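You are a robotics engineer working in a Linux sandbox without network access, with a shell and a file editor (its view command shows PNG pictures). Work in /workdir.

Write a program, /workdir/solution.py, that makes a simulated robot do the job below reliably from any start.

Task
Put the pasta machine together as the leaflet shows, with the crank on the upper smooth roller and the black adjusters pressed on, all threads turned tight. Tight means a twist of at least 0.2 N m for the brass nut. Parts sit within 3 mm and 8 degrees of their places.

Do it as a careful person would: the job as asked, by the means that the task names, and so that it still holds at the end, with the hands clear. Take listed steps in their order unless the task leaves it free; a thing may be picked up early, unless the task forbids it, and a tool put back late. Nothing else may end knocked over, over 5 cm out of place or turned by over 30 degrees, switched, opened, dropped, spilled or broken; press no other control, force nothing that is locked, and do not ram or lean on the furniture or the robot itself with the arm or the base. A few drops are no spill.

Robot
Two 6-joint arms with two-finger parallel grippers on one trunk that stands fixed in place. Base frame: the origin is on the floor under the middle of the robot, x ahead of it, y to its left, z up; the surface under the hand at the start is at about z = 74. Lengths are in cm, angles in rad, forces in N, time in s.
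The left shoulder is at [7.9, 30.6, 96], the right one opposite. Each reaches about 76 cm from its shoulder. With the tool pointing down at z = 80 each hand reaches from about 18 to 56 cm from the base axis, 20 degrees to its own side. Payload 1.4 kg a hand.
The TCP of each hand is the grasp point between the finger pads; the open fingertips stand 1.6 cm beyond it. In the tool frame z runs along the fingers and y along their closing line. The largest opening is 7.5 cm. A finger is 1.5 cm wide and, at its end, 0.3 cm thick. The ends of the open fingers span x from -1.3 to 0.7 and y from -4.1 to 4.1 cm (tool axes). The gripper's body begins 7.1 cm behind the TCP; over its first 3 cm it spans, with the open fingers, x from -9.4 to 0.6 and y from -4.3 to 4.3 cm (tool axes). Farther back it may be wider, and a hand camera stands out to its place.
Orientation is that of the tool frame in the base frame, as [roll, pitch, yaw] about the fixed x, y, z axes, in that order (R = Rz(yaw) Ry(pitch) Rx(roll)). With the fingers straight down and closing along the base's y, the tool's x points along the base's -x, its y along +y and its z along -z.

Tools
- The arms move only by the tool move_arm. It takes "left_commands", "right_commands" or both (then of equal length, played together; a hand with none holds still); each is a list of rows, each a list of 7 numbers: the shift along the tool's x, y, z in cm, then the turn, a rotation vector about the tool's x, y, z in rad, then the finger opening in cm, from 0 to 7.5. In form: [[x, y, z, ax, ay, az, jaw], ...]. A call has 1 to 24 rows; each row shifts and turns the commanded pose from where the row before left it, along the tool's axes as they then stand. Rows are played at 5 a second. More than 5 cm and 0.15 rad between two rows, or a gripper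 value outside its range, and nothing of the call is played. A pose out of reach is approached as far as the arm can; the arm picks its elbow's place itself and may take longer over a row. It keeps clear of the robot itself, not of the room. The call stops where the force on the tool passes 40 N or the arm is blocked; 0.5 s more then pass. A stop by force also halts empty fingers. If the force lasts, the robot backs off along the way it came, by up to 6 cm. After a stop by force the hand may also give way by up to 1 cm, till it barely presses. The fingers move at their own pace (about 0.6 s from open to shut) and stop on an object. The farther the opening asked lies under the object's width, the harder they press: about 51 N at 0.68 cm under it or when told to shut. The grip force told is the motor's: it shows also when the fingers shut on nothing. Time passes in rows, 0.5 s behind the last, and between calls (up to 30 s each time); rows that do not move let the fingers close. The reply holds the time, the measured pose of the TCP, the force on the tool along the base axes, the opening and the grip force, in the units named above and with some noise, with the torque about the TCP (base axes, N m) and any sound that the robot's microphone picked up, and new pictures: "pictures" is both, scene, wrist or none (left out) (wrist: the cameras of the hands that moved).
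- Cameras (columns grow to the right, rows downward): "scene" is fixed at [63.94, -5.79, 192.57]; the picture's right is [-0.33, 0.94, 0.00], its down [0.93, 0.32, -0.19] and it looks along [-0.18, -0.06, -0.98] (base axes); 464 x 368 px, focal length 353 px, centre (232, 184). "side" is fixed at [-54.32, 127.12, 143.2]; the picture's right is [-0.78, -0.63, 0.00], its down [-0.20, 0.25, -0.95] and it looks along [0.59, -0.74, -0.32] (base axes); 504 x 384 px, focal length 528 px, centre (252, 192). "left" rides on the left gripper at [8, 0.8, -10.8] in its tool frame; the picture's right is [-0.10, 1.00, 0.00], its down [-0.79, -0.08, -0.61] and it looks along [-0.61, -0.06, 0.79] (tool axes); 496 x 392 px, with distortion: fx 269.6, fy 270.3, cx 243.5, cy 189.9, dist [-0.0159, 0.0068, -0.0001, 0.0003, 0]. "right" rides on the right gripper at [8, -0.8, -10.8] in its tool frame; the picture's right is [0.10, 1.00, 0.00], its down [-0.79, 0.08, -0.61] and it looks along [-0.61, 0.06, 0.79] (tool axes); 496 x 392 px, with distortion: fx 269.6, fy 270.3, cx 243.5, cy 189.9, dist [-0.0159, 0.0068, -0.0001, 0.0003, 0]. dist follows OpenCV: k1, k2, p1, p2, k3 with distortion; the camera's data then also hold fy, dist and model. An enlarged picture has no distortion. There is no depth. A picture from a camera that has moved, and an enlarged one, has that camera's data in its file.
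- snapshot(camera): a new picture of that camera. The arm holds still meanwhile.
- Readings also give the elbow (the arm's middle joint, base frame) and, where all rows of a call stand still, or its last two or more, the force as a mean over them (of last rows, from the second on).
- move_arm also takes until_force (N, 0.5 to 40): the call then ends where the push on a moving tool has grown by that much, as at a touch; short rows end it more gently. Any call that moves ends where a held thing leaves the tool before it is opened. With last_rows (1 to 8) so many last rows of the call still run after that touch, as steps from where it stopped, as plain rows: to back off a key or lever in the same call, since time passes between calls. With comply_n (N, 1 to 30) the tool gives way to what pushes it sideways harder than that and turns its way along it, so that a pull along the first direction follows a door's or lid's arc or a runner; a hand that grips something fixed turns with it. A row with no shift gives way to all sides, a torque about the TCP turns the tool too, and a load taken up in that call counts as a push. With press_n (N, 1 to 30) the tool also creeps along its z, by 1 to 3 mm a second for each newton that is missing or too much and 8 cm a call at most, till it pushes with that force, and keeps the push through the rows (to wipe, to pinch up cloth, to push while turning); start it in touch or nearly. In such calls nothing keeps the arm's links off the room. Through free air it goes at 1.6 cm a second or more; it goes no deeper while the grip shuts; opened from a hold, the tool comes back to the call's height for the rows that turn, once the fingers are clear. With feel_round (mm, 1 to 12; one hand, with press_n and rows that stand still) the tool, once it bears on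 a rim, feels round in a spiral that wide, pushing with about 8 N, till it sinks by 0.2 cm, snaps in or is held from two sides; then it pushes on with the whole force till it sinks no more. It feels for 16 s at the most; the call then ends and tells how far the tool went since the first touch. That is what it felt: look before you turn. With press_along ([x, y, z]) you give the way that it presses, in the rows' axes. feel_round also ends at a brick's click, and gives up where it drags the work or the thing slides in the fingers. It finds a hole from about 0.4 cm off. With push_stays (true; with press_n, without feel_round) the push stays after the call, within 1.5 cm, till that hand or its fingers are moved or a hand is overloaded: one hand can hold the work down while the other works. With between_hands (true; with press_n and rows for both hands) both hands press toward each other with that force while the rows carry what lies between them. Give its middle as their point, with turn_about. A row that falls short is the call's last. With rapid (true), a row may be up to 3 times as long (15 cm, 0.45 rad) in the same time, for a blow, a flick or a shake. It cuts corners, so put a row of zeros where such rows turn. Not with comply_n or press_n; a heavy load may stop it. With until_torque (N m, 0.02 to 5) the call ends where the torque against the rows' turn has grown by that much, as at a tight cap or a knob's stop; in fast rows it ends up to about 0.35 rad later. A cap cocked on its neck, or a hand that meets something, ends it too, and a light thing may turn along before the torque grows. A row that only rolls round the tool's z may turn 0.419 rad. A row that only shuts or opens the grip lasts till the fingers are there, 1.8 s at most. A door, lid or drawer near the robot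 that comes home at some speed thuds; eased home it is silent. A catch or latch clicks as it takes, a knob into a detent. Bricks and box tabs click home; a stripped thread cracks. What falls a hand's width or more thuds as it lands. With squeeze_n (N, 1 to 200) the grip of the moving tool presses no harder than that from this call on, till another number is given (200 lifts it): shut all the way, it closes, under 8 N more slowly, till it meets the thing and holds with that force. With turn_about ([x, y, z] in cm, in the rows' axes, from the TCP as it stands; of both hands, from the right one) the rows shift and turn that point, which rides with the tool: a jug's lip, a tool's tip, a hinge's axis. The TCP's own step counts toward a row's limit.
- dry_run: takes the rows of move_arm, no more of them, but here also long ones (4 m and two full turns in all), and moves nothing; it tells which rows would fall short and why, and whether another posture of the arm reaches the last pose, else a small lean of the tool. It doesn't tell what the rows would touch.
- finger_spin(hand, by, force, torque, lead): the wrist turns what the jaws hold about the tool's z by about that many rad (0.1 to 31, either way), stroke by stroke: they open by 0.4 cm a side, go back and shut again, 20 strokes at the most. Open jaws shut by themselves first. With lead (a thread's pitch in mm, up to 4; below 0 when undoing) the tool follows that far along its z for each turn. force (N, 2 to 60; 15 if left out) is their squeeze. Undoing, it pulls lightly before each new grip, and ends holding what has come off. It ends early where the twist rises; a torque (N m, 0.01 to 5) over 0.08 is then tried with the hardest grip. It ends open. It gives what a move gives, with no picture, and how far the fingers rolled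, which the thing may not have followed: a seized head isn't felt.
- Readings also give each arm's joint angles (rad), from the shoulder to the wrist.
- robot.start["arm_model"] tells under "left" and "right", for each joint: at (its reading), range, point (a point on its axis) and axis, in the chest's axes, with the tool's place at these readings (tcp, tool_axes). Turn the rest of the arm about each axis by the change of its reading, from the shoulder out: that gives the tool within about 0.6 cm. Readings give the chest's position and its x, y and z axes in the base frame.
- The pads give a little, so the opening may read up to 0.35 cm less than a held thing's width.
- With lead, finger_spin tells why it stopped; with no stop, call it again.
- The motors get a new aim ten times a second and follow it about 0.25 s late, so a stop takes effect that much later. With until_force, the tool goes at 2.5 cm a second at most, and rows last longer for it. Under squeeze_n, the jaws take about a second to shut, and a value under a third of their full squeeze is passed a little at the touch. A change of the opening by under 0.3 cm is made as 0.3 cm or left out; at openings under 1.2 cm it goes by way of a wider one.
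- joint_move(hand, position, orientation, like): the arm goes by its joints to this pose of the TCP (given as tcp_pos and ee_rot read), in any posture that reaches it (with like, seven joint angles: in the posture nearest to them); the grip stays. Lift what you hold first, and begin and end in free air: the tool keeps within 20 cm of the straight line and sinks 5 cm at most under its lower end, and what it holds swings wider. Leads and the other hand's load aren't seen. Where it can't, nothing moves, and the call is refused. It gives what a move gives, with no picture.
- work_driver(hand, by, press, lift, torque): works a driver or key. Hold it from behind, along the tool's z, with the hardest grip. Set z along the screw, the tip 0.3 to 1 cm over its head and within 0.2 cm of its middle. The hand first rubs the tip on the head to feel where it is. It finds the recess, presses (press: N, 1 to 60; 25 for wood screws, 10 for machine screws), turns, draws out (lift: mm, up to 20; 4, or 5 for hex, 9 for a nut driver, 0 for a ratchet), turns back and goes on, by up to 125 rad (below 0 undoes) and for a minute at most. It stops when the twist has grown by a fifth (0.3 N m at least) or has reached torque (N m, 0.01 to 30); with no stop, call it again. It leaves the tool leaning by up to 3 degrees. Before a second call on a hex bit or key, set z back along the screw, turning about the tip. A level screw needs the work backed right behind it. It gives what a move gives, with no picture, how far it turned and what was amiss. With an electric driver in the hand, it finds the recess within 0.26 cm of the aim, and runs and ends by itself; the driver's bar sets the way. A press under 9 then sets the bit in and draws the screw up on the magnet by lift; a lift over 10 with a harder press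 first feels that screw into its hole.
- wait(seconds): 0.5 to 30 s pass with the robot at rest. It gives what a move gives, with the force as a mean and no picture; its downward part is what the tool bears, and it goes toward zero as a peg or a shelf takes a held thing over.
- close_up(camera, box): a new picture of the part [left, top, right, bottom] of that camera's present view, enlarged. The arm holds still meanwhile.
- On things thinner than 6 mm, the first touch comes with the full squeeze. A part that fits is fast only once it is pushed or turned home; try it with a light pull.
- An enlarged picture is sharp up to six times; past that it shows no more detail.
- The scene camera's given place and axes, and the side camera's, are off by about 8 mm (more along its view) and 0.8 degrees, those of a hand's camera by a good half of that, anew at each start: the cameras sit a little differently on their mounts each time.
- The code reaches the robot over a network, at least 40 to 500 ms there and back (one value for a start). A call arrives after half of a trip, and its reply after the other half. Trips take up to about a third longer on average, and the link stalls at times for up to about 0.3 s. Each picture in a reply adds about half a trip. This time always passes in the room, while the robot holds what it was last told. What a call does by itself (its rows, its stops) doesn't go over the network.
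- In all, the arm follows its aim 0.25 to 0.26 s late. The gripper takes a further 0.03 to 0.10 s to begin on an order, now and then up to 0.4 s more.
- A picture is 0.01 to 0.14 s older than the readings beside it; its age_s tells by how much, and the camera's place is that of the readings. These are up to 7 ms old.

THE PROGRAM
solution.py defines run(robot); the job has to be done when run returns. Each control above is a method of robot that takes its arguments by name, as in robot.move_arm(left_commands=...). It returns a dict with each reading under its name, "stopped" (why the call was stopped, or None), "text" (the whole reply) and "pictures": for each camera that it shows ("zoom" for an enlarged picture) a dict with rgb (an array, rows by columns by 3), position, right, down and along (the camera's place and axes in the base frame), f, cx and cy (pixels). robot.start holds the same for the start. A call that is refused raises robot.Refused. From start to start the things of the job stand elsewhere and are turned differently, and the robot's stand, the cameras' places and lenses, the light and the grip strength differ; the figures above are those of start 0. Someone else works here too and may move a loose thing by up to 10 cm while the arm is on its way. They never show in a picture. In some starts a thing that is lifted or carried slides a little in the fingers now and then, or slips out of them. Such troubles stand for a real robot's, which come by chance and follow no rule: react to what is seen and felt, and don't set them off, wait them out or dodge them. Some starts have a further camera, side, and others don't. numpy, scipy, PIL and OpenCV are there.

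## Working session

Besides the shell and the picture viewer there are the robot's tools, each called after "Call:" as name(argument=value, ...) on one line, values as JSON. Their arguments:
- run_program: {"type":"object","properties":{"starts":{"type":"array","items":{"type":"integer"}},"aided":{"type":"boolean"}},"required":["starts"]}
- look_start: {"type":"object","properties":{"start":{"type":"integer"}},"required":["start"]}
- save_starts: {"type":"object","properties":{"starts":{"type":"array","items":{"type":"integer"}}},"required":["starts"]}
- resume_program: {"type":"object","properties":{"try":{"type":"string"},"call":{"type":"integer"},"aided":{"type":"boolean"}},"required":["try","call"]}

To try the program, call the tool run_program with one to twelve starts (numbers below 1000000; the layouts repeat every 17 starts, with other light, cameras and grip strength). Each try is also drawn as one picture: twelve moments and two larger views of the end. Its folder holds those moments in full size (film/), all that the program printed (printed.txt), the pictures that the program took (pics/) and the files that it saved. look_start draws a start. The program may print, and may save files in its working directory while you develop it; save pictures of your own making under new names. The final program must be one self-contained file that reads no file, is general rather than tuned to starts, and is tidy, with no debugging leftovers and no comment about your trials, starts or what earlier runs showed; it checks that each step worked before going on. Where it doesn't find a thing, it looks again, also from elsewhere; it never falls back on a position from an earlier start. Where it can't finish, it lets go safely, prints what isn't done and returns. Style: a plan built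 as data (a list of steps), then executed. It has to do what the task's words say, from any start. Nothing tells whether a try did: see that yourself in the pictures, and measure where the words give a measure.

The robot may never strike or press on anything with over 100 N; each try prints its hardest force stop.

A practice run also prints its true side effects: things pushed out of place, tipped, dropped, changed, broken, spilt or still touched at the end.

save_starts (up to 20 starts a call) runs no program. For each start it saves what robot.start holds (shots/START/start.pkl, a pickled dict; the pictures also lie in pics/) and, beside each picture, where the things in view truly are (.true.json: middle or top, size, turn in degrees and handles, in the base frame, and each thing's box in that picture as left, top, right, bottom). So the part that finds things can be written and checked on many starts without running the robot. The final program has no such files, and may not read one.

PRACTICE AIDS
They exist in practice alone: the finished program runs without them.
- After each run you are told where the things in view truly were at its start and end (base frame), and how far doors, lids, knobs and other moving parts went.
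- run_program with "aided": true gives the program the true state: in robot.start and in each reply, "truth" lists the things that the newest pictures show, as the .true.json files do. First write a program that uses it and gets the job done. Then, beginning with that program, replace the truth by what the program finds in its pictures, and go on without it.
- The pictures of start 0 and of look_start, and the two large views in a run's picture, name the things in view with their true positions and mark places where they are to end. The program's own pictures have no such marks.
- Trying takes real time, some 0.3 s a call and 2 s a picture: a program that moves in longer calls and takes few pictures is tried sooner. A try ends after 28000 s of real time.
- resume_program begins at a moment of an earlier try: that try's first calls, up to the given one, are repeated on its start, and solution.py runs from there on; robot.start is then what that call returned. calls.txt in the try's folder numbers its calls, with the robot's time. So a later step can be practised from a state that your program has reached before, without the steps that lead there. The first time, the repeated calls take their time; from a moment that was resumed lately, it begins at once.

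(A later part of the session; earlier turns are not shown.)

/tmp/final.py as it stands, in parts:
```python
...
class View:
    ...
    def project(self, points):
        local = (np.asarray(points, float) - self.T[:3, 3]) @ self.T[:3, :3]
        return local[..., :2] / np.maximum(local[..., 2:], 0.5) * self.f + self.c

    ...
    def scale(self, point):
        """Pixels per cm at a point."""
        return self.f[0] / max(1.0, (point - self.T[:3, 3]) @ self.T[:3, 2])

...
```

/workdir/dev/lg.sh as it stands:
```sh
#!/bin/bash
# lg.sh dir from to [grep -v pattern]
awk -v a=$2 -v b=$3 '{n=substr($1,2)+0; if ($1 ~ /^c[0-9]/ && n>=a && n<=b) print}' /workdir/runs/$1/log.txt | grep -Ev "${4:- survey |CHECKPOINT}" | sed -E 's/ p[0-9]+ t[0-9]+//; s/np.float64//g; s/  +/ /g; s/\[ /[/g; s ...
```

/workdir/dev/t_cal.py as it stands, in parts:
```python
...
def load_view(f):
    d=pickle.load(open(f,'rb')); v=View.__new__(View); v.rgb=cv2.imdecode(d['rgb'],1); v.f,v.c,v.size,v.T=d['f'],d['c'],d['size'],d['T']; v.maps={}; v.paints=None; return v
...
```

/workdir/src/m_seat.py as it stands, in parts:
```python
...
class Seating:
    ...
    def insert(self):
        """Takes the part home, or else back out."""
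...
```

View /workdir/runs/055_start116/film.png

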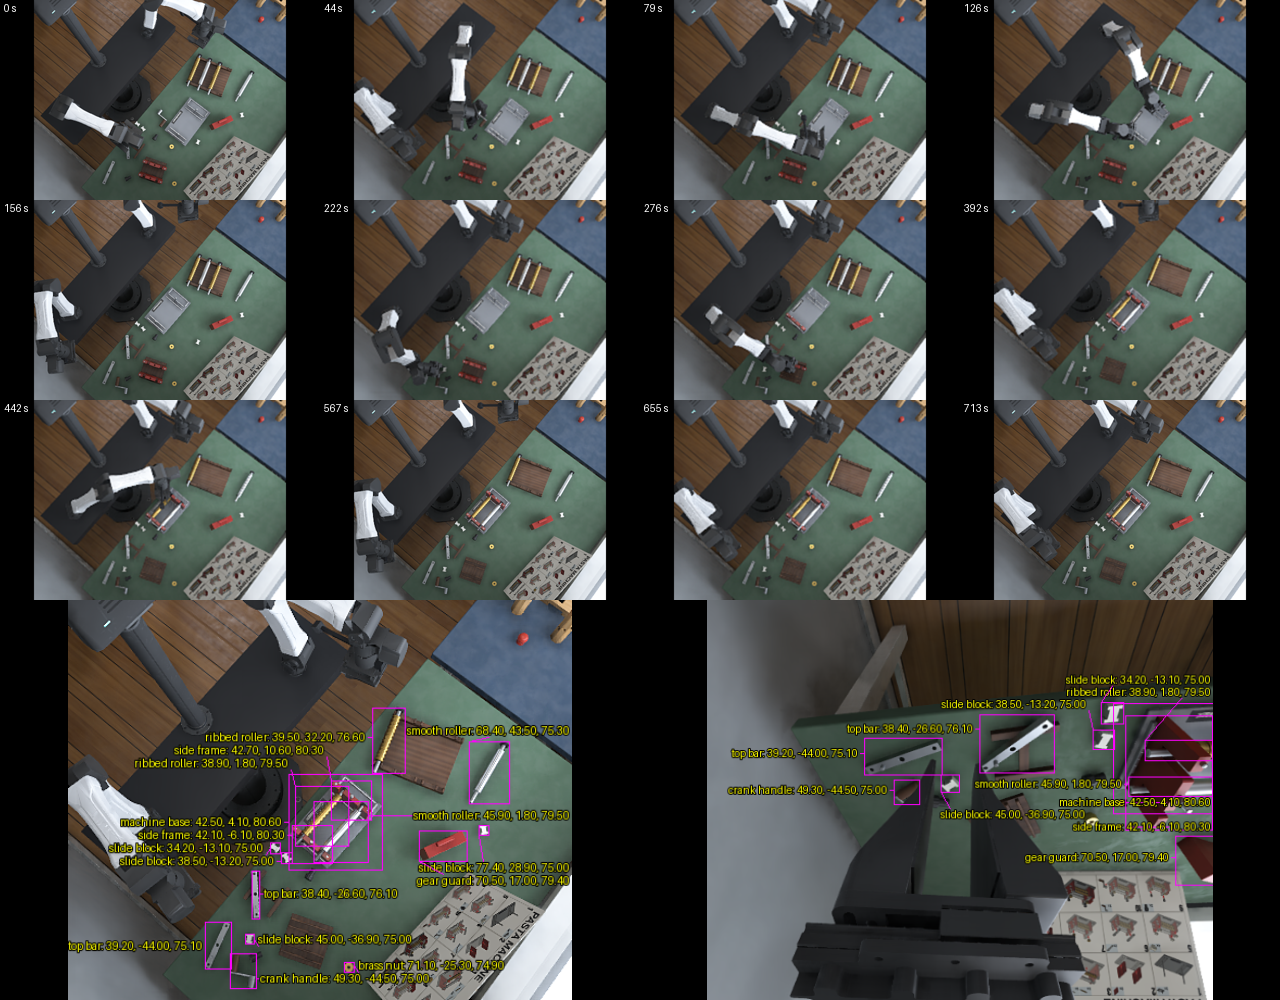

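```bash
cd /workdir; cat src/j_world.py
```

```text
# ---------------------------------------------------------------- what is where

class Thing:
    """A part or rack: loose on the table, in a hand, or seated at a pose in the machine's frame (proven once seen there)."""

    def __init__(self, sighting):
        self.kind, self.shape = sighting.kind, sighting.kind.shape
        self.T, self.cov, self.score, self.lead = sighting.T, sighting.cov, sighting.score, sighting.lead
        self.seat, self.proven, self.snapped, self.fell = None, False, False, False
        self.sighted_at, self.shifts, self.examined, self.pin = sighting.centre, 0, False, np.zeros(4)

    @property
    def centre(self):
        return apply(self.T, self.shape.centre)


STAND = Shape().block((-20, 14.5), (-42, 42), (0, 90)).block((-20, 17.6), (-42, 42), (0, 87.5)).finish()


class World:
    """The robot's picture of the table, and the looks that keep it true."""

    def __init__(self, robot):
        self.robot = robot
        self.calibration = Calibration(74.0)
        self.arms = {hand: Arm(robot, hand, self.calibration) for hand in HANDS}
        self.arms["left"].partner, self.arms["right"].partner = self.arms["right"], self.arms["left"]
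        self.lens = robot.start["pictures"]["scene"]
        self.things, self.fixtures, self.outline = [], [(STAND, np.eye(4))], None
        self.has_machine, self.berth = False, None
        self.filled, self.refuted, self.letdowns = {}, [], []
        self.fallen, self.drops, self.orderly = set(), {}, None

    @property
    def machine(self):
        return self.calibration.machine

    @property
    def level(self):
        return self.calibration.level

    def loose(self, kind=None):
        held = [arm.held for arm in self.arms.values()]
        return [t for t in self.things if t.seat is None and t not in held and kind in (None, t.kind)]

    def built(self, but=()):
        seated = [(t.shape, self.machine @ t.seat) for t in self.things if t.seat is not None and t not in but]
        return [(BASE.shape, self.machine)] * self.has_machine + seated

    def placed(self, but=()):
        """Shapes and poses of all that stands on the table."""
        return self.built(but) + [(t.shape, t.T) for t in self.loose() if t not in but]

    def obstacles(self, but=(), more=()):
        return Solids(self.placed(but) + self.fixtures + list(more))

    def inland(self, points):
        """How far points lie inside the table's outline."""
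        return np.array([cv2.pointPolygonTest(self.outline, p[:2].tolist(), True) for p in np.reshape(points, (-1, 3))])

    @property
    def sides(self):
        """The least and the greatest y for the arms: a wall may stand just beyond either end of the table."""
        return (-56.0, 56.0) if self.outline is None else (self.outline[:, 1].min() - 1.5, self.outline[:, 1].max() + 1.5)

    def on_table(self, point):
        return self.inland(point)[0] > -2

    def unfound(self):
        """The kinds of parts of which too few have been seen for sure."""
        is_sure = lambda t: t.score > 0.6 or t not in self.loose()
        return [kind for kind, count in KIT.items() if kind.grips and sum(t.kind is kind and is_sure(t) for t in self.things) < count]

    def reserved(self):
        """Patches of the table that stay free for the machine and for the hands at its ends."""
        patch = np.array([(x, y, 0) for x in (-16, 21) for y in (-9, 9)])
        place = apply(self.machine if self.berth is None else self.berth, patch)
        return [np.vstack([apply(self.machine, patch), place, place + (12, 0, 0)])]

    def forget(self, thing):
        """Strikes out a thing that is not where it was believed to be."""
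        self.things.remove(thing)
        if thing.seat is not None:
            self.fallen.add(thing.kind)
        self.filled = {seat: part for seat, part in self.filled.items() if part is not thing}

    # -- pictures

    def expected_view(self, arm=None):
        """A camera's present view, without taking a picture."""
        if arm is None:
            return View(self.lens, self.calibration.scene(camera_pose(self.lens)))
        return View(dict(arm.lens, dist=0), arm.camera)

    def sees_machine(self, arm, tool, held, T, opening):
        """Whether the hand's camera would make out the machine past the fingers and a held shape at T."""
        view = self.expected_view(arm)
        view.T = tool @ arm.mount
        blockers = Solids(self.built() + [(held, T), (hand_shape(opening), tool)])
        return sum(len(view.visible(shape, P, blockers, 250)) for shape, P in self.built() if shape in LANDMARKS) > 150

    def shows_machine(self, arm, tools):
        """For each tool pose, whether the hand's camera has a good part of the base, a frame or a bar in its picture."""
        view, cameras, shares = self.expected_view(arm), tools @ arm.mount, [np.zeros(len(tools))]
        for shape, T in self.built():
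            if shape in LANDMARKS:
                local = (apply(T, shape.spots) - cameras[:, None, :3, 3]) @ cameras[:, :3, :3]
                shares.append((np.abs(local[..., :2]) * view.f < local[..., 2:] * view.size / 2).all(2).mean(1))
        return np.max(shares, 0) > 0.45

    def close_up(self, arm, points, border=0.0):
        """An enlarged picture, by a hand's camera or else the scene's, that shows these points."""
        whole = self.expected_view(arm)
        points = np.reshape(points, (-1, 3))
        pixels, pad = whole.project(points), border * whole.scale(points.mean(0))
        low, high = np.clip(pixels.min(0) - pad, 0, whole.size), np.clip(pixels.max(0) + pad, 0, whole.size)
        half = whole.size / 2 * np.clip(((high - low) / whole.size).max(), 1 / 6, 1)
        middle = np.clip((low + high) / 2, half, whole.size - half)
        box = np.round(np.concatenate([middle - half, middle + half])).astype(int).tolist()
        reply = self.robot.close_up(camera=arm.hand if arm else "scene", box=box)
        if arm and arm.hand + "_tcp_pos" in reply:
            arm.note(reply)
        return View(reply["pictures"]["zoom"], self.expected_view(arm).T)

    def arm_mask(self, view, poses):
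        mask = np.zeros(view.size[::-1], np.uint8)
        for arm, T in poses:
            centres, radii = arm.balls(T, arm.width)
            for centre, radius in zip(centres[0], radii):
                if (centre - view.T[:3, 3]) @ view.T[:3, 2] > 3:
                    cv2.circle(mask, view.project(centre).astype(int).tolist(), int((radius + 1.2) * view.scale(centre)), 1, -1)
        return mask > 0

    def work_area(self, view, far=82):
        mask = np.zeros(view.size[::-1], np.uint8)
        corners = [(x, y, self.level) for x, y in ((16, -67), (far, -67), (far, 67), (16, 67))]
        return cv2.fillConvexPoly(mask, view.project(corners).astype(np.int32), 1) > 0

    def overview(self):
        """The work area from the scene camera, put together from enlarged tiles."""
        whole = self.robot.snapshot(camera="scene")["pictures"]["scene"]
        view = self.expected_view()
        tile = (view.size * min(1.0, view.scale(np.array([50, 0, self.level])) / 11)).astype(int)
        y, x = np.nonzero(self.work_area(view))
        cover = lambda v, n, limit: np.linspace(v.min(), max(v.min(), v.max() - n), math.ceil((np.ptp(v) + 1) / (n - 2))).clip(0, limit - n).astype(int)
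        tiles = [self.robot.close_up(camera="scene", box=[int(v) for v in (left, top, left + tile[0], top + tile[1])])["pictures"]["zoom"]
                 for top in cover(y, tile[1], view.size[1]) for left in cover(x[(y >= top) & (y < top + tile[1])], tile[0], view.size[0])]
        return add_paints(View(stitch(whole, tiles), view.T), self.level)

    def table_top(self, view):
        """Marks the pixels of the table that neither the arms nor the leaflet cover; notes the table's outline and the leaflet."""
        scale = view.scale(np.array([50, 0, self.level])) / 4
        small = lambda image: cv2.resize(image.astype(np.uint8), None, fx=0.25, fy=0.25, interpolation=cv2.INTER_AREA)
        disc = lambda cm: cv2.getStructuringElement(cv2.MORPH_ELLIPSE, (2 * round(cm * scale / 2) + 1,) * 2)
        hull = lambda mask: cv2.convexHull(np.argwhere(mask)[:, ::-1] * 4 + 2)
        filled = lambda corners: cv2.fillConvexPoly(np.zeros(view.size[::-1], np.uint8), corners, 1)
        arms = self.arm_mask(view, [(arm, arm.tool) for arm in self.arms.values()])
        labels, _ = ndimage.label(cv2.erode(small(view.paints[TABLE]), disc(1)) > 200)
        sizes = np.bincount(labels.ravel())[1:]
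        corners = hull(np.isin(labels, 1 + np.flatnonzero(sizes > 0.01 * sizes.max())))
        top, around = (cv2.dilate(filled(corners), np.ones((int(cm * 8 * scale),) * 2)) > 0 for cm in (0.4, 1.75))
        paper = cv2.morphologyEx(small(view.paints[STEEL] * (around & ~arms)), cv2.MORPH_OPEN, disc(0.5)) > 128
        paper = ndimage.binary_fill_holes(cv2.morphologyEx(paper.astype(np.uint8), cv2.MORPH_CLOSE, disc(1)))
        labels, count = ndimage.label(cv2.morphologyEx(paper.astype(np.uint8), cv2.MORPH_OPEN, disc(5)))
        beyond = ~small(self.work_area(view, 78)).astype(bool) | (ndimage.binary_erosion(np.ones_like(paper), iterations=3) == 0)
        sheet = np.isin(labels, [k for k in range(1, count + 1) if beyond[labels == k].any()])
        if self.outline is None:
            self.outline = view.on_level(corners[:, 0], self.level)[:, :2].astype(np.float32)
        if sheet.any():
            top &= cv2.dilate(filled(hull(sheet)), np.ones((int(4 * scale),) * 2)) == 0
            self.fixtures[1:] = [leaflet_at(view.on_level(hull(sheet)[:, 0], self.level))]
        return top & ~arms & self.work_area(view)

    def survey(self):
        """Looks over the whole table for the machine and for all loose things."""
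        view = self.overview()
        record_view(view)
        allowed = self.table_top(view)
        if not (self.has_machine and self.sight_machine(None, view)):
            self.find_machine(view, allowed)
        if self.fallen and self.orderly is not None:
            view.changed = changes(view, self.orderly)
        known, others = self.loose(), self.built()
        self.things = [t for t in self.things if t not in known]
        others += [(arm.held.shape, arm.tool @ arm.grasp) for arm in self.arms.values() if arm.held]
        erase(view, others)
        for kind, count in KIT.items():
            count -= sum(t.kind is kind for t in self.things)
            beneath = self.built() + [(t.shape, t.T) for t in known if t.kind is not kind]
            things = self.look_for(view, kind, count, others, allowed, beneath) if count else []
            for thing in [t for t in known if t.kind is kind]:
                anew = next((t for t in things if np.linalg.norm(t.centre - thing.centre) < 2), None)
                if anew is None:
                    thing.score = min(thing.score, 0.45 if view.marks(allowed, thing.centre) else 0.61)
                    things.append(thing)
                elif thing.score > 0.6 and not thing.fell:
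                    anew.fell = False
                    if kind.rest_of(anew.T) is not kind.rest_of(thing.T) and np.linalg.norm(anew.centre - thing.centre) < 0.8:
                        things[things.index(anew)] = thing
            things = sorted(things, key=lambda t: -t.score)[:count]
            trace("survey", kind.name, [(t.centre.round(1).tolist(), round(heading(t.T) / DEG), round(t.score, 2)) for t in things])
            self.things += things
            others += [(t.shape, t.T) for t in things]
            erase(view, [(t.shape, t.T) for t in things if t.score > 0.6])
        if self.orderly is None or not (self.unfound() or any(t.fell for t in self.loose())):
            self.orderly = likeness(view)

    def look_for(self, view, kind, count, others, allowed, beneath):
        """Things of a kind in a picture: first as they usually lie, then in every way that they can, fallen ones on other things too."""
        found = []
        for every_rest in (False, True)[:len(kind.rests) + (kind in self.fallen)]:
            if sum(s.score > 0.6 for s in found) < count or kind in self.fallen:
                relief = Relief(self.level, beneath * (every_rest and kind in self.fallen))
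                more = search(view, kind, relief, others, count + 1, allowed, self.on_table, every_rest)
                more = [s for s in more if s.score > 0.6 or kind in self.fallen or not (every_rest and kind.rest_of(s.T).fee)]
                found = sorted(found + more, key=lambda s: -s.score)
        things = []
        for sighting in found:
            near = lambda centre: np.linalg.norm(sighting.centre - centre) < 1.5
            if not any(near(t.centre) for t in things) and (sighting.score > 0.7 or not any(near(c) for k, c in self.refuted if k is kind)):
                things.append(Thing(sighting))
                things[-1].cov = sighting.cov + kind.rest_of(sighting.T).spread(sighting.T, 0.35, 1.0)
                things[-1].fell = kind in self.fallen
        return things

    def screens(self, arm):
        """The fingers and the leaflet, which hide things from a hand's camera."""
        return [(hand_shape(arm.width), arm.tool)] + self.fixtures[1:]

    def scan(self, arm, kind, point):
        """Looks for a part round a point with a hand's camera; tells whether one was found."""
        corners = point + np.array([(-12, -12, 0), (12, -12, 0), (12, 12, 0), (-12, 12, 0)])
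        view = add_paints(self.close_up(arm, corners), self.level, white=0.1)
        if self.shows_machine(arm, arm.tool[None])[0]:
            self.sight_machine(arm, view)
        doubtful, screens = self.loose(kind), self.screens(arm)
        others, view.changed = self.placed(doubtful), np.True_
        erase(view, others)
        allowed = view.mask([(Shape().block(*zip(corners.min(0), corners.max(0) + (0, 0, 1))).finish(), np.eye(4))]) & ~view.mask(screens)
        found = self.look_for(view, kind, 1, others + screens, allowed, others)
        found = [t for t in found if t.score > 0.62 and view.inside(view.project(t.centre[None]), 10)[0]][:1]
        trace("scan", kind.name, point, [(t.centre, t.score) for t in found])
        snap("scan", view, [Body(t.shape, t.T) for t in found])
        if found:
            self.things = [t for t in self.things if t not in doubtful] + found
        return bool(found)

    def find_machine(self, view, allowed):
        found = search(view, BASE, Relief(self.level), [], 1, allowed, self.on_table)
        if not found:
            raise Trouble("the machine's base is not in sight")
        self.calibration.machine = pose((*found[0].T[:2, 3], self.level), rot(EZ * heading(found[0].T)))
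        self.calibration.loosen(3, 6)
        self.has_machine = True
        self.sight_machine(None, view)

    def riders(self, arm, camera):
        """The hand and what it holds, as bodies that ride with its camera."""
        bodies = [Body(hand_shape(arm.width), inv(arm.mount), camera, matched=False)]
        return bodies + ([Body(arm.held.shape, arm.hold, camera, matched=False)] if arm.held else [])

    def fit_machine(self, arm, view, calibration):
        """Fits the machine into a picture and corrects a calibration by it; gives the support, or 0 if it is not seen well."""
        view.T = self.expected_view(arm).T
        rows = calibration.hand_rows(arm.hand, arm.kin, arm.q, arm.torque, view.T) if arm else calibration.scene_rows(view.T)
        camera = Unknown(view.T, calibration.expect(rows))
        doubtful = [t for t in self.things if t.seat is not None and not t.proven]
        marks = [Body(shape, T, matched=shape in LANDMARKS) for shape, T in self.built(doubtful)]
        hiding = [Body(t.shape, t.T, matched=False) for t in self.loose() if t.shape.radius > 6]
        hiding += [Body(t.shape, self.machine @ t.seat, matched=False) for t in doubtful]
        hiding += self.riders(arm, camera) if arm else [Body(s, T, matched=False) for hand in self.arms.values() for s, T in hand.solids()]
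        support, seen = align(view, camera, marks, hiding)
        strain = camera.strain
        trace("sight", arm and arm.hand, "support %.2f seen %d strain %.1f" % (support, seen, strain), camera.offset[:3], camera.offset[3:] / DEG)
        record("sight", arm and (arm.hand, arm.read, arm.torque), inv(self.machine) @ camera.T, camera.cov, support)
        snap("machine", view, marks + hiding)
        calibration.absorb(rows, camera)
        return support * (seen > 80 and support > (0.48 if strain < 12 else 0.6) and strain < 80), seen

    def sight_machine(self, arm, view):
        """Corrects the calibration by a picture of the machine, more freely if that fits far better; tells whether it was seen."""
        if arm:
            self.calibration.move_on(arm.hand, arm.q)
        better = copy.deepcopy(self.calibration)
        support, seen = self.fit_machine(arm, view, better)
        if support < 0.76:
            freer = copy.deepcopy(self.calibration)
            if arm:
                freer.unsettle(arm.hand)
            else:
                freer.loosen(2.5, 7)
            other, _ = self.fit_machine(arm, view, freer)
            if other > support + 0.04 + 12 / max(seen, 1) * bool(support):
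                better, support = freer, other
        if support:
            before = self.expected_view().T
            self.calibration.adopt(better)
            for thing in self.loose() if arm else ():
                thing.T = self.expected_view().T @ inv(before) @ thing.T
        view.T = self.expected_view(arm).T
        return bool(support)

    def sight_thing(self, arm, thing):
        """Fits a loose thing afresh into a hand's picture; tells whether it is still about where it was."""
        kind, shape = thing.kind, thing.shape
        relief = Relief(self.level, self.placed([thing]) * thing.fell)
        level = float(np.median(relief.under(shape, thing.T)[1]))
        view = add_paints(self.close_up(arm, apply(thing.T, shape.corners), 3.0), self.level, white=0.1)
        others = self.placed([thing]) + [(hand_shape(arm.width), arm.tool)]
        if thing.score > 0.6 and Solids(others).hidden(view.T[:3, 3], apply(thing.T, shape.spots)).mean() > 0.8:
            return True
        cov = thing.cov + spread((0.35, 0.35, 0.2), (0.4, 0.4, 3.0)) + spread(0.2, (3, 3, 0)) * thing.fell
        sunk = lambda s: relief.sunk(shape, s.T)
        former_lead = lambda s: thing.lead * (s.T[:3, 0] @ thing.T[:3, 0])
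        rating = lambda s: s.score * (0.6 + 0.4 * s.paint) - 0.2 * sunk(s) + 0.25 * former_lead(s)
        best, rivals = judge(view, kind, thing.T, cov, others, True), []
        if kind.rest_of(thing.T).turns > 4:
            best = max(best, judge(view, kind, reversed_pose(best.T, best.centre), cov, others, True), key=rating)
        wobbly = thing.fell or shape.radius < 2.5 and kind.rest_of(thing.T).fee > 0
        if best.score < kind.sure or wobbly:
            for rest in enumerate(kind.rests):
                rivals += [judge_resting(view, kind, T, relief, others, 1.0, 6.0, spread(0.2, 0.4), True)
                           for _, _, T in sweep(view, kind, [rest], thing.centre, level, 2.5)[:2 + (len(kind.rests) == 1)]]
        rivals = [s for s in rivals if not view.grazes(thing.centre) or np.linalg.norm(s.centre - thing.centre) < 2.5]
        trace("rivals", [(round(rating(s), 2), round(s.paint, 2), round(sunk(s), 2), kind.rests.index(kind.rest_of(s.T))) for s in [best] + rivals])
        rival = max(rivals, key=rating, default=best)
        best = rival if rating(rival) > rating(best) + (0.02 if wobbly else 0.1) else best
        if sunk(best):
            ray = best.centre - view.T[:3, 3]
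            best = judge(view, kind, moved(best.T, ray / ray[2] * (sunk(best) + 0.3)), spread((0.4, 0.4, 0.08), (0.4, 0.4, 3.0)), others, True)
        trace("thing", kind.name, "score %.2f" % best.score, best.centre - thing.centre, "turn %.1f" % (gap(kind.twin_nearest(best.T, thing.T), thing.T)[1] / DEG), best.centre)
        snap(kind.name, view, [Body(shape, best.T)] + [Body(s, T, matched=False) for s, T in others])
        if best.score < kind.sure - 0.15 * (np.linalg.norm(best.centre - thing.centre) < (3.5 if thing.score > 0.6 else 1.5)):
            return False
        thing.lead = former_lead(best) + best.lead
        thing.T = self.flip_to_pin(view, thing, best.T, others) if kind is BAR else best.T
        thing.cov, thing.score = best.cov, max(thing.score, best.score)
        return True

    def flip_to_pin(self, view, bar, T, others):
        """The flip of a bar's fitted pose that all looks for its pin so far speak for."""
        poses = T @ FLIPS
        former = int(np.argmin([gap(P, bar.T)[1] for P in poses]))
        votes = bar.pin[np.arange(4) ^ former] * (gap(poses[former], bar.T)[1] < 0.7) + pin_evidence(view, T, others) + (0.04, 0, 0, 0)
        for k, P in enumerate(poses):
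            votes[k] -= max(0.0, self.level - 0.45 - apply(P, PIN.corners)[:, 2].min()) + 0.3 * (P[2, 2] < -0.7 and BAR not in self.fallen)
        bar.pin = votes[np.arange(4) ^ votes.argmax()]
        trace("pin", votes)
        return poses[votes.argmax()]

    def sight_held(self, arm, view, poses, cov, pivot):
        """Fits the held thing into its hand's picture, starting from likely poses; gives the best fit."""
        shape = arm.held.shape
        part = view.crop(apply(poses[0], shape.centre), 1.6 * shape.radius + 1.5, 45.0)
        others = [(hand_shape(arm.width), arm.tool)] + self.built()
        best = max((locate(part, shape, T, cov, pivot, others) for T in poses), key=lambda body: body.support)
        trace("held", arm.held.kind.name, "support %.2f seen %d" % (best.support, best.seen), arm.tool[:3, :3].T @ best.where.offset[:3], arm.tool[:3, :3].T @ best.where.offset[3:] / DEG, "width", arm.width)
        snap("held", part, [best] + [Body(s, T, matched=False) for s, T in others])
        return best


LANDMARKS = (BASE.shape, FRAME.shape, BAR.shape)


def leaflet_at(outline):
    """The leaflet as a board that leans back from the near edge of its outline on the table's plane."""
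    sides = [(a, b) for a, b in zip(outline, np.roll(outline, -1, 0)) if abs(b[1] - a[1]) > 2 * abs(b[0] - a[0])]
    weigh = lambda side: abs(side[1][1] - side[0][1]) * (max(side[0][0], side[1][0]) < outline[:, 0].min() + 10)
    a, b = sorted(max(sides, key=weigh), key=lambda p: p[1]) if sides else (outline[0], outline[0] + EY)
    T = pose(a, rot(EZ * math.atan2(a[0] - b[0], b[1] - a[1])))
    local = apply(inv(T), outline)
    near = local[local[:, 0] < 2.5]
    board = Shape().block((0, 6), (near[:, 1].min() - 1, near[:, 1].max() + 1), (-3, 32)).finish()
    return board, T @ shift(local[:, 0].min() - 0.3) @ turn(EY, 20 * DEG)
```

```bash
cd /workdir; bash dev/lg.sh 055_start115 342 830 "survey|friction|sight |scan|level" | cut -c1-200 | head -90
```

```text
c342 measure slide block support .93 seen 142 [-.02 -0. .1] [.2 -.22 -.29]
c342 CHECKPOINT 12 real 627 cpu 107
c342 STEP fit the front slide block at the guard end
c346 rivals [((.81), 1.0, .0, 0)]
c346 thing slide block score .81 [-.04 .02 -.11] turn .8 [70.42 5.71 74.9]
c346 pick left slide block off .13 .8 room .18 margin .36
c349 closing [-.03 -.11 .03]
c352 held slide block support .54 seen 135 [.04 .03 .03] [-.08 -.57 .1] width 1.96
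c352 held slide block support .83 seen 151 [-.06 -.36 .13] [-.61 -1.15 -1.19] width 1.96
c354 TEXT ['stopped in row 10 (left hand): the held thing left the tool; the commanded pose is now the measured one'] None
c354 stopped left stopped in row 10 (left hand): the held thing left the tool; the commanded pose is now the measured one
c355 LOST slide block [51.38 48.36 77.46]
c355 TROUBLE the slide block slipped out of the fingers 
c403 STEP fit the front slide block at the guard end
c407 rivals [((.91), 1.0, .0, 0)]
c407 thing slide block score .91 [.02 -.11 -.2] turn 1.2 [73.32 -4.14 74.8]
c407 pick right slide block off .24 1.2 room -.12 margin .10
c410 rivals [((.3), .67, .0, 5), ((.21), .17, .0, 0), ((.35), .67, .0, 0), ((.25), 1.0, .0, 1), ((.43), .67, .0, 2), ((.24), .67, .0, 2), ((.29), 1.0, .0, 3), ((.36), .73, .0, 4), ((.27), .71, .0, 4),
c410 thing slide block score .49 [-1.09 .95 -.12] turn 104.8 [51.21 57.59 74.91]
c412 rivals [((.26), .63, .0, 5), ((.28), 1.0, .0, 0), ((.28), .67, .0, 0), ((.24), .56, .0, 1), ((.17), .33, .0, 1), ((.38), .85, .0, 2), ((.25), .65, .0, 3), ((.26), .85, .0, 3), ((.29), .67, .0, 4)
c412 thing slide block score .41 [-1.04 1.12 -.1] turn 103.3 [51.26 57.76 74.94]
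c412 TROUBLE the slide block is not where it was 
c469 STEP fit the front slide block at the guard end
c472 rivals [((.88), 1.0, .0, 0)]
c472 thing slide block score .88 [-.04 -.08 -.17] turn 1.2 [73.27 -4.09 74.81]
c472 pick right slide block off .21 1.2 room -.04 margin .22
c476 closing [.07 -.06 0.]
c477 TEXT ['stopped in row 4 (right hand): the held thing left the tool; the commanded pose is now the measured one'] None
c477 stopped right stopped in row 4 (right hand): the held thing left the tool; the commanded pose is now the measured one
c481 TROUBLE the fingers missed the slide block 
c540 STEP fit the front slide block at the guard end
c591 rivals [((.18), .46, (.4), 3), ((.36), 1.0, .0, 0), ((.36), 1.0, .0, 0), ((.19), .28, .0, 1), ((.14), .33, .0, 1), ((.32), 1.0, .0, 2), ((.23), .39, .0, 2), ((.1), .0, .0, 3), ((.09), .0, .0, 3),
c591 thing slide block score .36 [-2.57 -1.48 .13] turn 104.2 [34.45 .41 76.09]
c594 rivals [((.56), 1.0, .0, 3), ((.39), .65, .0, 0), ((.37), .5, .0, 0), ((.36), .5, .0, 1), ((.37), .61, .0, 1), ((.59), 1.0, .0, 2), ((.14), .0, .0, 2), ((.17), .0, .0, 3), ((.53), .99, .0, 3), ((
c594 thing slide block score .59 [-.44 .73 .07] turn 11.8 [36.58 2.62 76.02]
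c598 rivals [((.43), 1.0, .0, 2), ((.32), .82, .0, 0), ((.35), .75, .0, 0), ((.36), 1.0, .0, 1), ((.36), 1.0, .0, 1), ((.4), 1.0, .0, 3), ((.4), .88, .0, 2), ((.39), .99, .0, 3), ((.44), 1.0, .0, 3), 
c598 thing slide block score .43 [.6 .11 -.11] turn 1.1 [37.18 2.73 75.91]
c603 rivals [((.46), .6, .0, 2), ((.34), .67, .0, 0), ((.16), .0, .0, 0), ((.31), .44, .0, 1), ((.32), .54, .0, 1), ((.42), .72, .0, 2), ((.14), .0, .0, 2), ((.42), .64, .0, 3), ((.2), .17, .0, 3), ((
c603 thing slide block score .55 [.05 .28 .03] turn .9 [36.63 2.89 76.05]
c606 rivals [((.42), 1.0, .0, 3), ((.36), .62, .0, 0), ((.34), .71, .0, 0), ((.37), .98, .0, 1), ((.35), .63, .0, 1), ((.45), 1.0, .0, 2), ((.33), .62, .0, 2), ((.52), 1.0, .0, 3), ((.31), .57, .0, 3)
c606 thing slide block score .52 [.43 -.56 -.24] turn 9.1 [37.05 2.33 75.81]
c606 pick left slide block off .89 9.1 room .26 margin .19
c608 closing [.07 .14 .09]
c612 TROUBLE the fingers missed the slide block 
c669 STEP fit the front slide block at the guard end
c765 rivals [((.42), .62, .0, 4), ((.33), .48, .0, 0), ((.33), .5, .0, 0), ((.29), .33, .0, 1), ((.3), .33, .0, 1), ((.46), 1.0, .0, 2), ((.15), .0, .0, 2), ((.44), .81, .0, 3), ((.4), .63, .0, 3), ((
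c765 thing slide block score .46 [-.09 -.72 -.31] turn 115.0 [36.75 .84 76.01]
c765 TROUBLE the slide block is not where it was 
c821 STEP fit the front slide block at the guard end
```

```bash
cd /workdir; grep -E "survey slide|scan" runs/055_start115/log.txt | cut -c1-260 | head -40; ls runs/055_start115/ov | grep -v pkl | awk -F_ '$1>=340 && $1<=600' | tr '\n' ' '; ls runs/055_start115/*.pkl
```

```text
c17 p13 t9 survey slide block [([71.0, 4.9, 75.0], 106, np.float64(0.88)), ([68.3, -8.5, 75.0], -2, np.float64(0.88)), ([66.3, 9.4, 75.0], -5, np.float64(0.83)), ([73.7, -4.9, 75.0], 148, np.float64(0.82))]
c114 p46 t207 survey slide block [([70.6, 5.7, 74.9], 107, np.float64(0.92)), ([68.2, -7.7, 74.9], 177, np.float64(0.9)), ([73.5, -4.0, 74.9], 149, np.float64(0.88)), ([65.9, 10.2, 74.9], -5, np.float64(0.84))]
c373 p116 t754 survey slide block [([73.3, -4.0, 75.0], 149, np.float64(0.89)), ([36.9, 1.4, 76.3], 92, np.float64(0.55))]
c388 p129 t767 survey slide block [([73.3, -4.0, 75.0], 149, np.float64(0.88)), ([52.2, 56.6, 75.0], 71, np.float64(0.55))]
c403 p142 t779 survey slide block [([73.3, -4.0, 75.0], 149, np.float64(0.89)), ([52.3, 56.6, 75.0], 69, np.float64(0.57))]
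c428 p158 t845 survey slide block [([73.3, -4.0, 75.0], 148, np.float64(0.84)), ([36.3, -1.1, 76.3], 58, np.float64(0.55))]
c443 p171 t858 survey slide block [([73.3, -4.0, 75.0], 148, np.float64(0.84)), ([36.4, 1.9, 76.3], -1, np.float64(0.54))]
c458 p184 t872 survey slide block [([73.3, -4.0, 75.0], 148, np.float64(0.84)), ([37.6, 4.2, 75.0], 0, np.float64(0.52))]
c500 p202 t951 survey slide block [([37.1, 1.5, 76.3], 109, np.float64(0.54)), ([37.6, 4.3, 75.0], 0, np.float64(0.52))]
c515 p215 t963 survey slide block [([37.6, 4.3, 75.0], 0, np.float64(0.52)), ([37.3, 0.4, 76.0], 173, np.float64(0.44))]
c530 p228 t976 survey slide block [([36.4, 1.9, 76.3], 0, np.float64(0.54)), ([36.8, -0.4, 76.3], 88, np.float64(0.49))]
c555 p245 t1019 survey slide block [([38.5, 13.0, 76.6], -88, np.float64(0.6)), ([37.1, 1.5, 76.3], 108, np.float64(0.51))]
c570 p258 t1031 survey slide block [([36.4, 0.2, 76.3], 5, np.float64(0.55)), ([38.5, 13.0, 76.6], -88, 0.45)]
c585 p271 t1044 survey slide block [([36.4, 0.2, 76.3], 3, np.float64(0.55)), ([37.6, 4.2, 74.9], 0, np.float64(0.52))]
c588 p272 t1060 scan slide block [43.58  1.37 76.15] [(array([37.02,  1.89, 75.96]), np.float64(0.6516327702954674))]
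c629 p290 t1158 survey slide block [([37.6, 4.2, 75.0], 0, np.float64(0.52)), ([37.1, 1.5, 76.3], 103, np.float64(0.5))]
c644 p303 t1170 survey slide block [([37.6, 4.3, 75.0], 0, np.float64(0.51)), ([74.2, -3.1, 75.0], 50, np.float64(0.44))]
c659 p316 t1181 survey slide block [([36.9, 1.6, 76.3], 78, np.float64(0.56)), ([37.6, 4.3, 75.0], 0, np.float64(0.5))]
c684 p333 t1222 survey slide block [([38.6, 13.1, 76.5], -87, np.float64(0.58)), ([37.6, 4.2, 74.9], -1, np.float64(0.51))]
c699 p346 t1234 survey slide block [([36.9, 1.6, 76.3], 79, np.float64(0.55)), ([37.6, 4.2, 74.9], 0, np.float64(0.53))]
c714 p359 t1245 survey slide block [([36.9, 1.6, 76.3], 80, np.float64(0.53)), ([37.6, 4.3, 74.9], 0, np.float64(0.52))]
c717 p360 t1259 scan slide block [43.57  1.39 76.15] []
c719 p361 t1266 scan slide block [43.57  1.39 76.15] []
c721 p362 t1273 scan slide block [43.78 14.38 76.15] []
c724 p363 t1283 scan slide block [ 43.35 -11.61  76.15] []
c727 p364 t1291 scan slide block [50.11 48.71 75.  ] []
c730 p365 t1297 scan slide block [ 38.   -40.    74.95] []
c732 p366 t1304 scan slide block [ 58.   -40.    74.95] []
c735 p367 t1310 scan slide block [ 38.   -20.    74.95] []
c738 p368 t1318 scan slide block [ 58.   -20.    74.95] []
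c743 p369 t1329 scan slide block [38.   -0.   74.95] []
c745 p370 t1336 scan slide block [58.   -0.   74.95] []
c747 p371 t1341 scan slide block [38.   20.   74.95] []
c749 p372 t1345 scan slide block [58.   20.   74.95] []
c751 p373 t1349 scan slide block [38.   40.   74.95] []
c753 p374 t1352 scan slide block [58.   40.   74.95] []
c756 p375 t1359 scan slide block [ 38.   -57.    74.95] []
c758 p376 t1365 scan slide block [ 58.   -57.    74.95] []
c761 p377 t1373 scan slide block [38.   57.   74.95] []
c763 p378 t1377 scan slide block [58.   57.   74.95] []
0342_measure.jpg 0346_slide_block.jpg 0352_held.jpg 0373_machine.jpg 0388_machine.jpg 0403_machine.jpg 0407_slide_block.jpg 0410_slide_block.jpg 0412_slide_block.jpg 0428_machine.jpg 0443_machine.jpg 0458_machine.jpg 0461_machine.jpg 0463_machine.jpg 0466_machine.jpg 0469_machine.jpg 0472_slide_block.jpg 0500_machine.jpg 0515_machine.jpg 0530_machine.jpg 0533_machine.jpg 0535_machine.jpg 0538_machine.jpg 0540_machine.jpg 0555_machine.jpg 0570_machine.jpg 0585_machine.jpg 0588_machine.jpg 0588_scan.jpg 0591_slide_block.jpg 0594_slide_block.jpg 0598_slide_block.jpg runs/055_start115/rec.pkl
runs/055_start115/state_125.pkl
runs/055_start115/state_147.pkl
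runs/055_start115/state_17.pkl
runs/055_start115/state_174.pkl
runs/055_start115/state_193.pkl
runs/055_start115/state_212.pkl
runs/055_start115/state_252.pkl
runs/055_start115/state_269.pkl
runs/055_start115/state_301.pkl
runs/055_start115/state_342.pkl
runs/055_start115/state_47.pkl
runs/055_start115/state_79.pkl
runs/055_start115/view_1007.pkl
runs/055_start115/view_1022.pkl
runs/055_start115/view_1093.pkl
runs/055_start115/view_1108.pkl
runs/055_start115/view_1123.pkl
runs/055_start115/view_114.pkl
runs/055_start115/view_1152.pkl
runs/055_start115/view_1167.pkl
runs/055_start115/view_1182.pkl
runs/055_start115/view_17.pkl
runs/055_start115/view_373.pkl
runs/055_start115/view_388.pkl
runs/055_start115/view_403.pkl
runs/055_start115/view_428.pkl
runs/055_start115/view_443.pkl
runs/055_start115/view_458.pkl
runs/055_start115/view_500.pkl
runs/055_start115/view_515.pkl
runs/055_start115/view_530.pkl
runs/055_start115/view_555.pkl
runs/055_start115/view_570.pkl
runs/055_start115/view_585.pkl
runs/055_start115/view_629.pkl
runs/055_start115/view_644.pkl
runs/055_start115/view_659.pkl
runs/055_start115/view_684.pkl
runs/055_start115/view_699.pkl
runs/055_start115/view_714.pkl
runs/055_start115/view_781.pkl
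runs/055_start115/view_796.pkl
runs/055_start115/view_811.pkl
runs/055_start115/view_836.pkl
runs/055_start115/view_852.pkl
runs/055_start115/view_867.pkl
runs/055_start115/view_934.pkl
runs/055_start115/view_949.pkl
runs/055_start115/view_964.pkl
runs/055_start115/view_991.pkl
```

View /workdir/runs/055_start115/film.png

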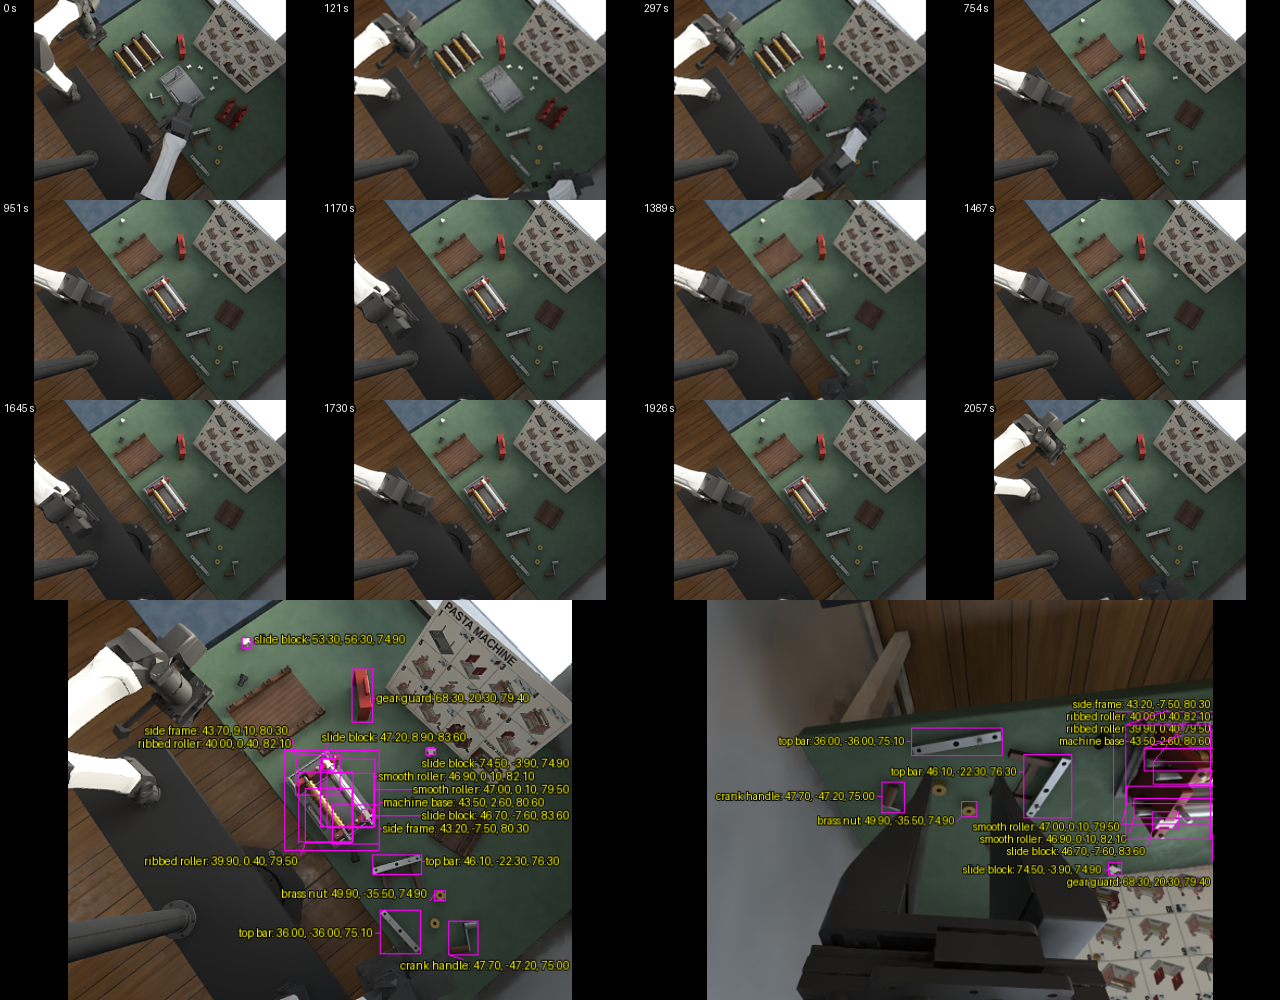

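```bash
cd /workdir; cat > /tmp/c115.py <<'E'
import sys; sys.path.insert(0,'/workdir/dev')
import os; os.chdir('/workdir/dev')
from t_cal import *
def crop(v,p,half=2.5,size=420):
    c=v.project(np.array(p,float)); s=half*v.scale(np.array(p,float))
    M=np.array([[size/2/s,0,size/2-c[0]*size/2/s],[0,size/2/s,size/2-c[1]*size/2/s]])
    return cv2.warpAffine(v.rgb,M,(size,size),flags=cv2.INTER_CUBIC)
v=load_view('../runs/055_start115/view_644.pkl')
a=[crop(v,(52.3,56.6,75)),crop(v,(74.2,-3.1,75))]
for f in ('0410_slide_block','0412_slide_block'):
    v=load_view(f'../runs/055_start115/ov/{f}.pkl'); a.append(crop(v,(51.6,57.4,75)))
im=np.hstack(a)
cv2.imwrite('/tmp/v.jpg',im[:,:,::-1])
E
python3 /tmp/c115.py; cat dev/t_rest.py | head -40; grep -n "def block_shape" -A16 src/d_parts.py
```

```text
from t_plan import *
def test(kind,L=0):
    seat=[s for s in SEATS if s.kind is kind][0]
    for n,rest in enumerate(kind.rests):
        res=[]; t0=time.time()
        for xy,yaw in (((36,-22),0.3),((40,20),2.0),((52,24),4.0),((35,-30),5.2)):
            w=true_world(L); w.calibration.machine=pose((42,0,74),rot(EZ*QUARTER)); w.things=[]
            for s in SEATS[:SEATS.index(seat)]:
                t=Thing(Sighting(s.kind,np.eye(4),None,1)); t.seat=s.T; w.things.append(t)
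            th=Thing(Sighting(kind,moved(turn(EZ,yaw)@rest.down,(*xy,74)),spread(.1,1),1)); w.things.append(th)
            ch=plan_move(w,th,seat.stations(w,th))
            res.append('-' if ch is None else '>'.join('%d:%.0f/%.0f'%(kind.rests.index(kind.rest_of(a.choice(c)[1])),*[math.degrees(math.acos(-(s.choice(c)[1]@s.choice(c)[2].T)[2,2])) for s in (a,b)]) for a,c,b in ch))
        print(kind.name,n,res,'%.1fs'%((time.time()-t0)/4),flush=True)
for k in sys.argv[1:]: test(globals()[k])
42:def block_shape(long=1.2, inner=0.72, waist=0.6, wide=0.95, tall=2.0, under=1.0, foot=0.7, bevel=0.15):
43-    """Origin under the middle; x across the frame that it straddles."""
44-    half = [(long, -wide), (long, wide), (inner, wide), (inner, waist)]
45-    half += [(-x, y) for x, y in half[:1:-1]]
46-    outline = half + [(-x, -y) for x, y in half]
47-    s = Shape(0.08).prism(2, outline, under, tall, (False, True), False).block((-long, long), (-waist, waist), (under, tall))
48-    s.stake((-foot, foot), (-waist, waist), (0, under), bevel)
49-    for x in ((-long, -inner), (inner, long)):
50-        s.stake(x, (-wide, wide), (under - bevel, tall), bevel)
51-    return s.tint(WHITE, (-0.8, 0, 0.8), (-0.3, 0.3), tall).finish()
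52-
53-
54-def with_pin(s):
55-    """Adds the top bar's pin for the adjuster."""
56-    return s.rod(2, (0, 3.5), 1.18, 2.17, 0.33, (False, True))
57-
58-
```

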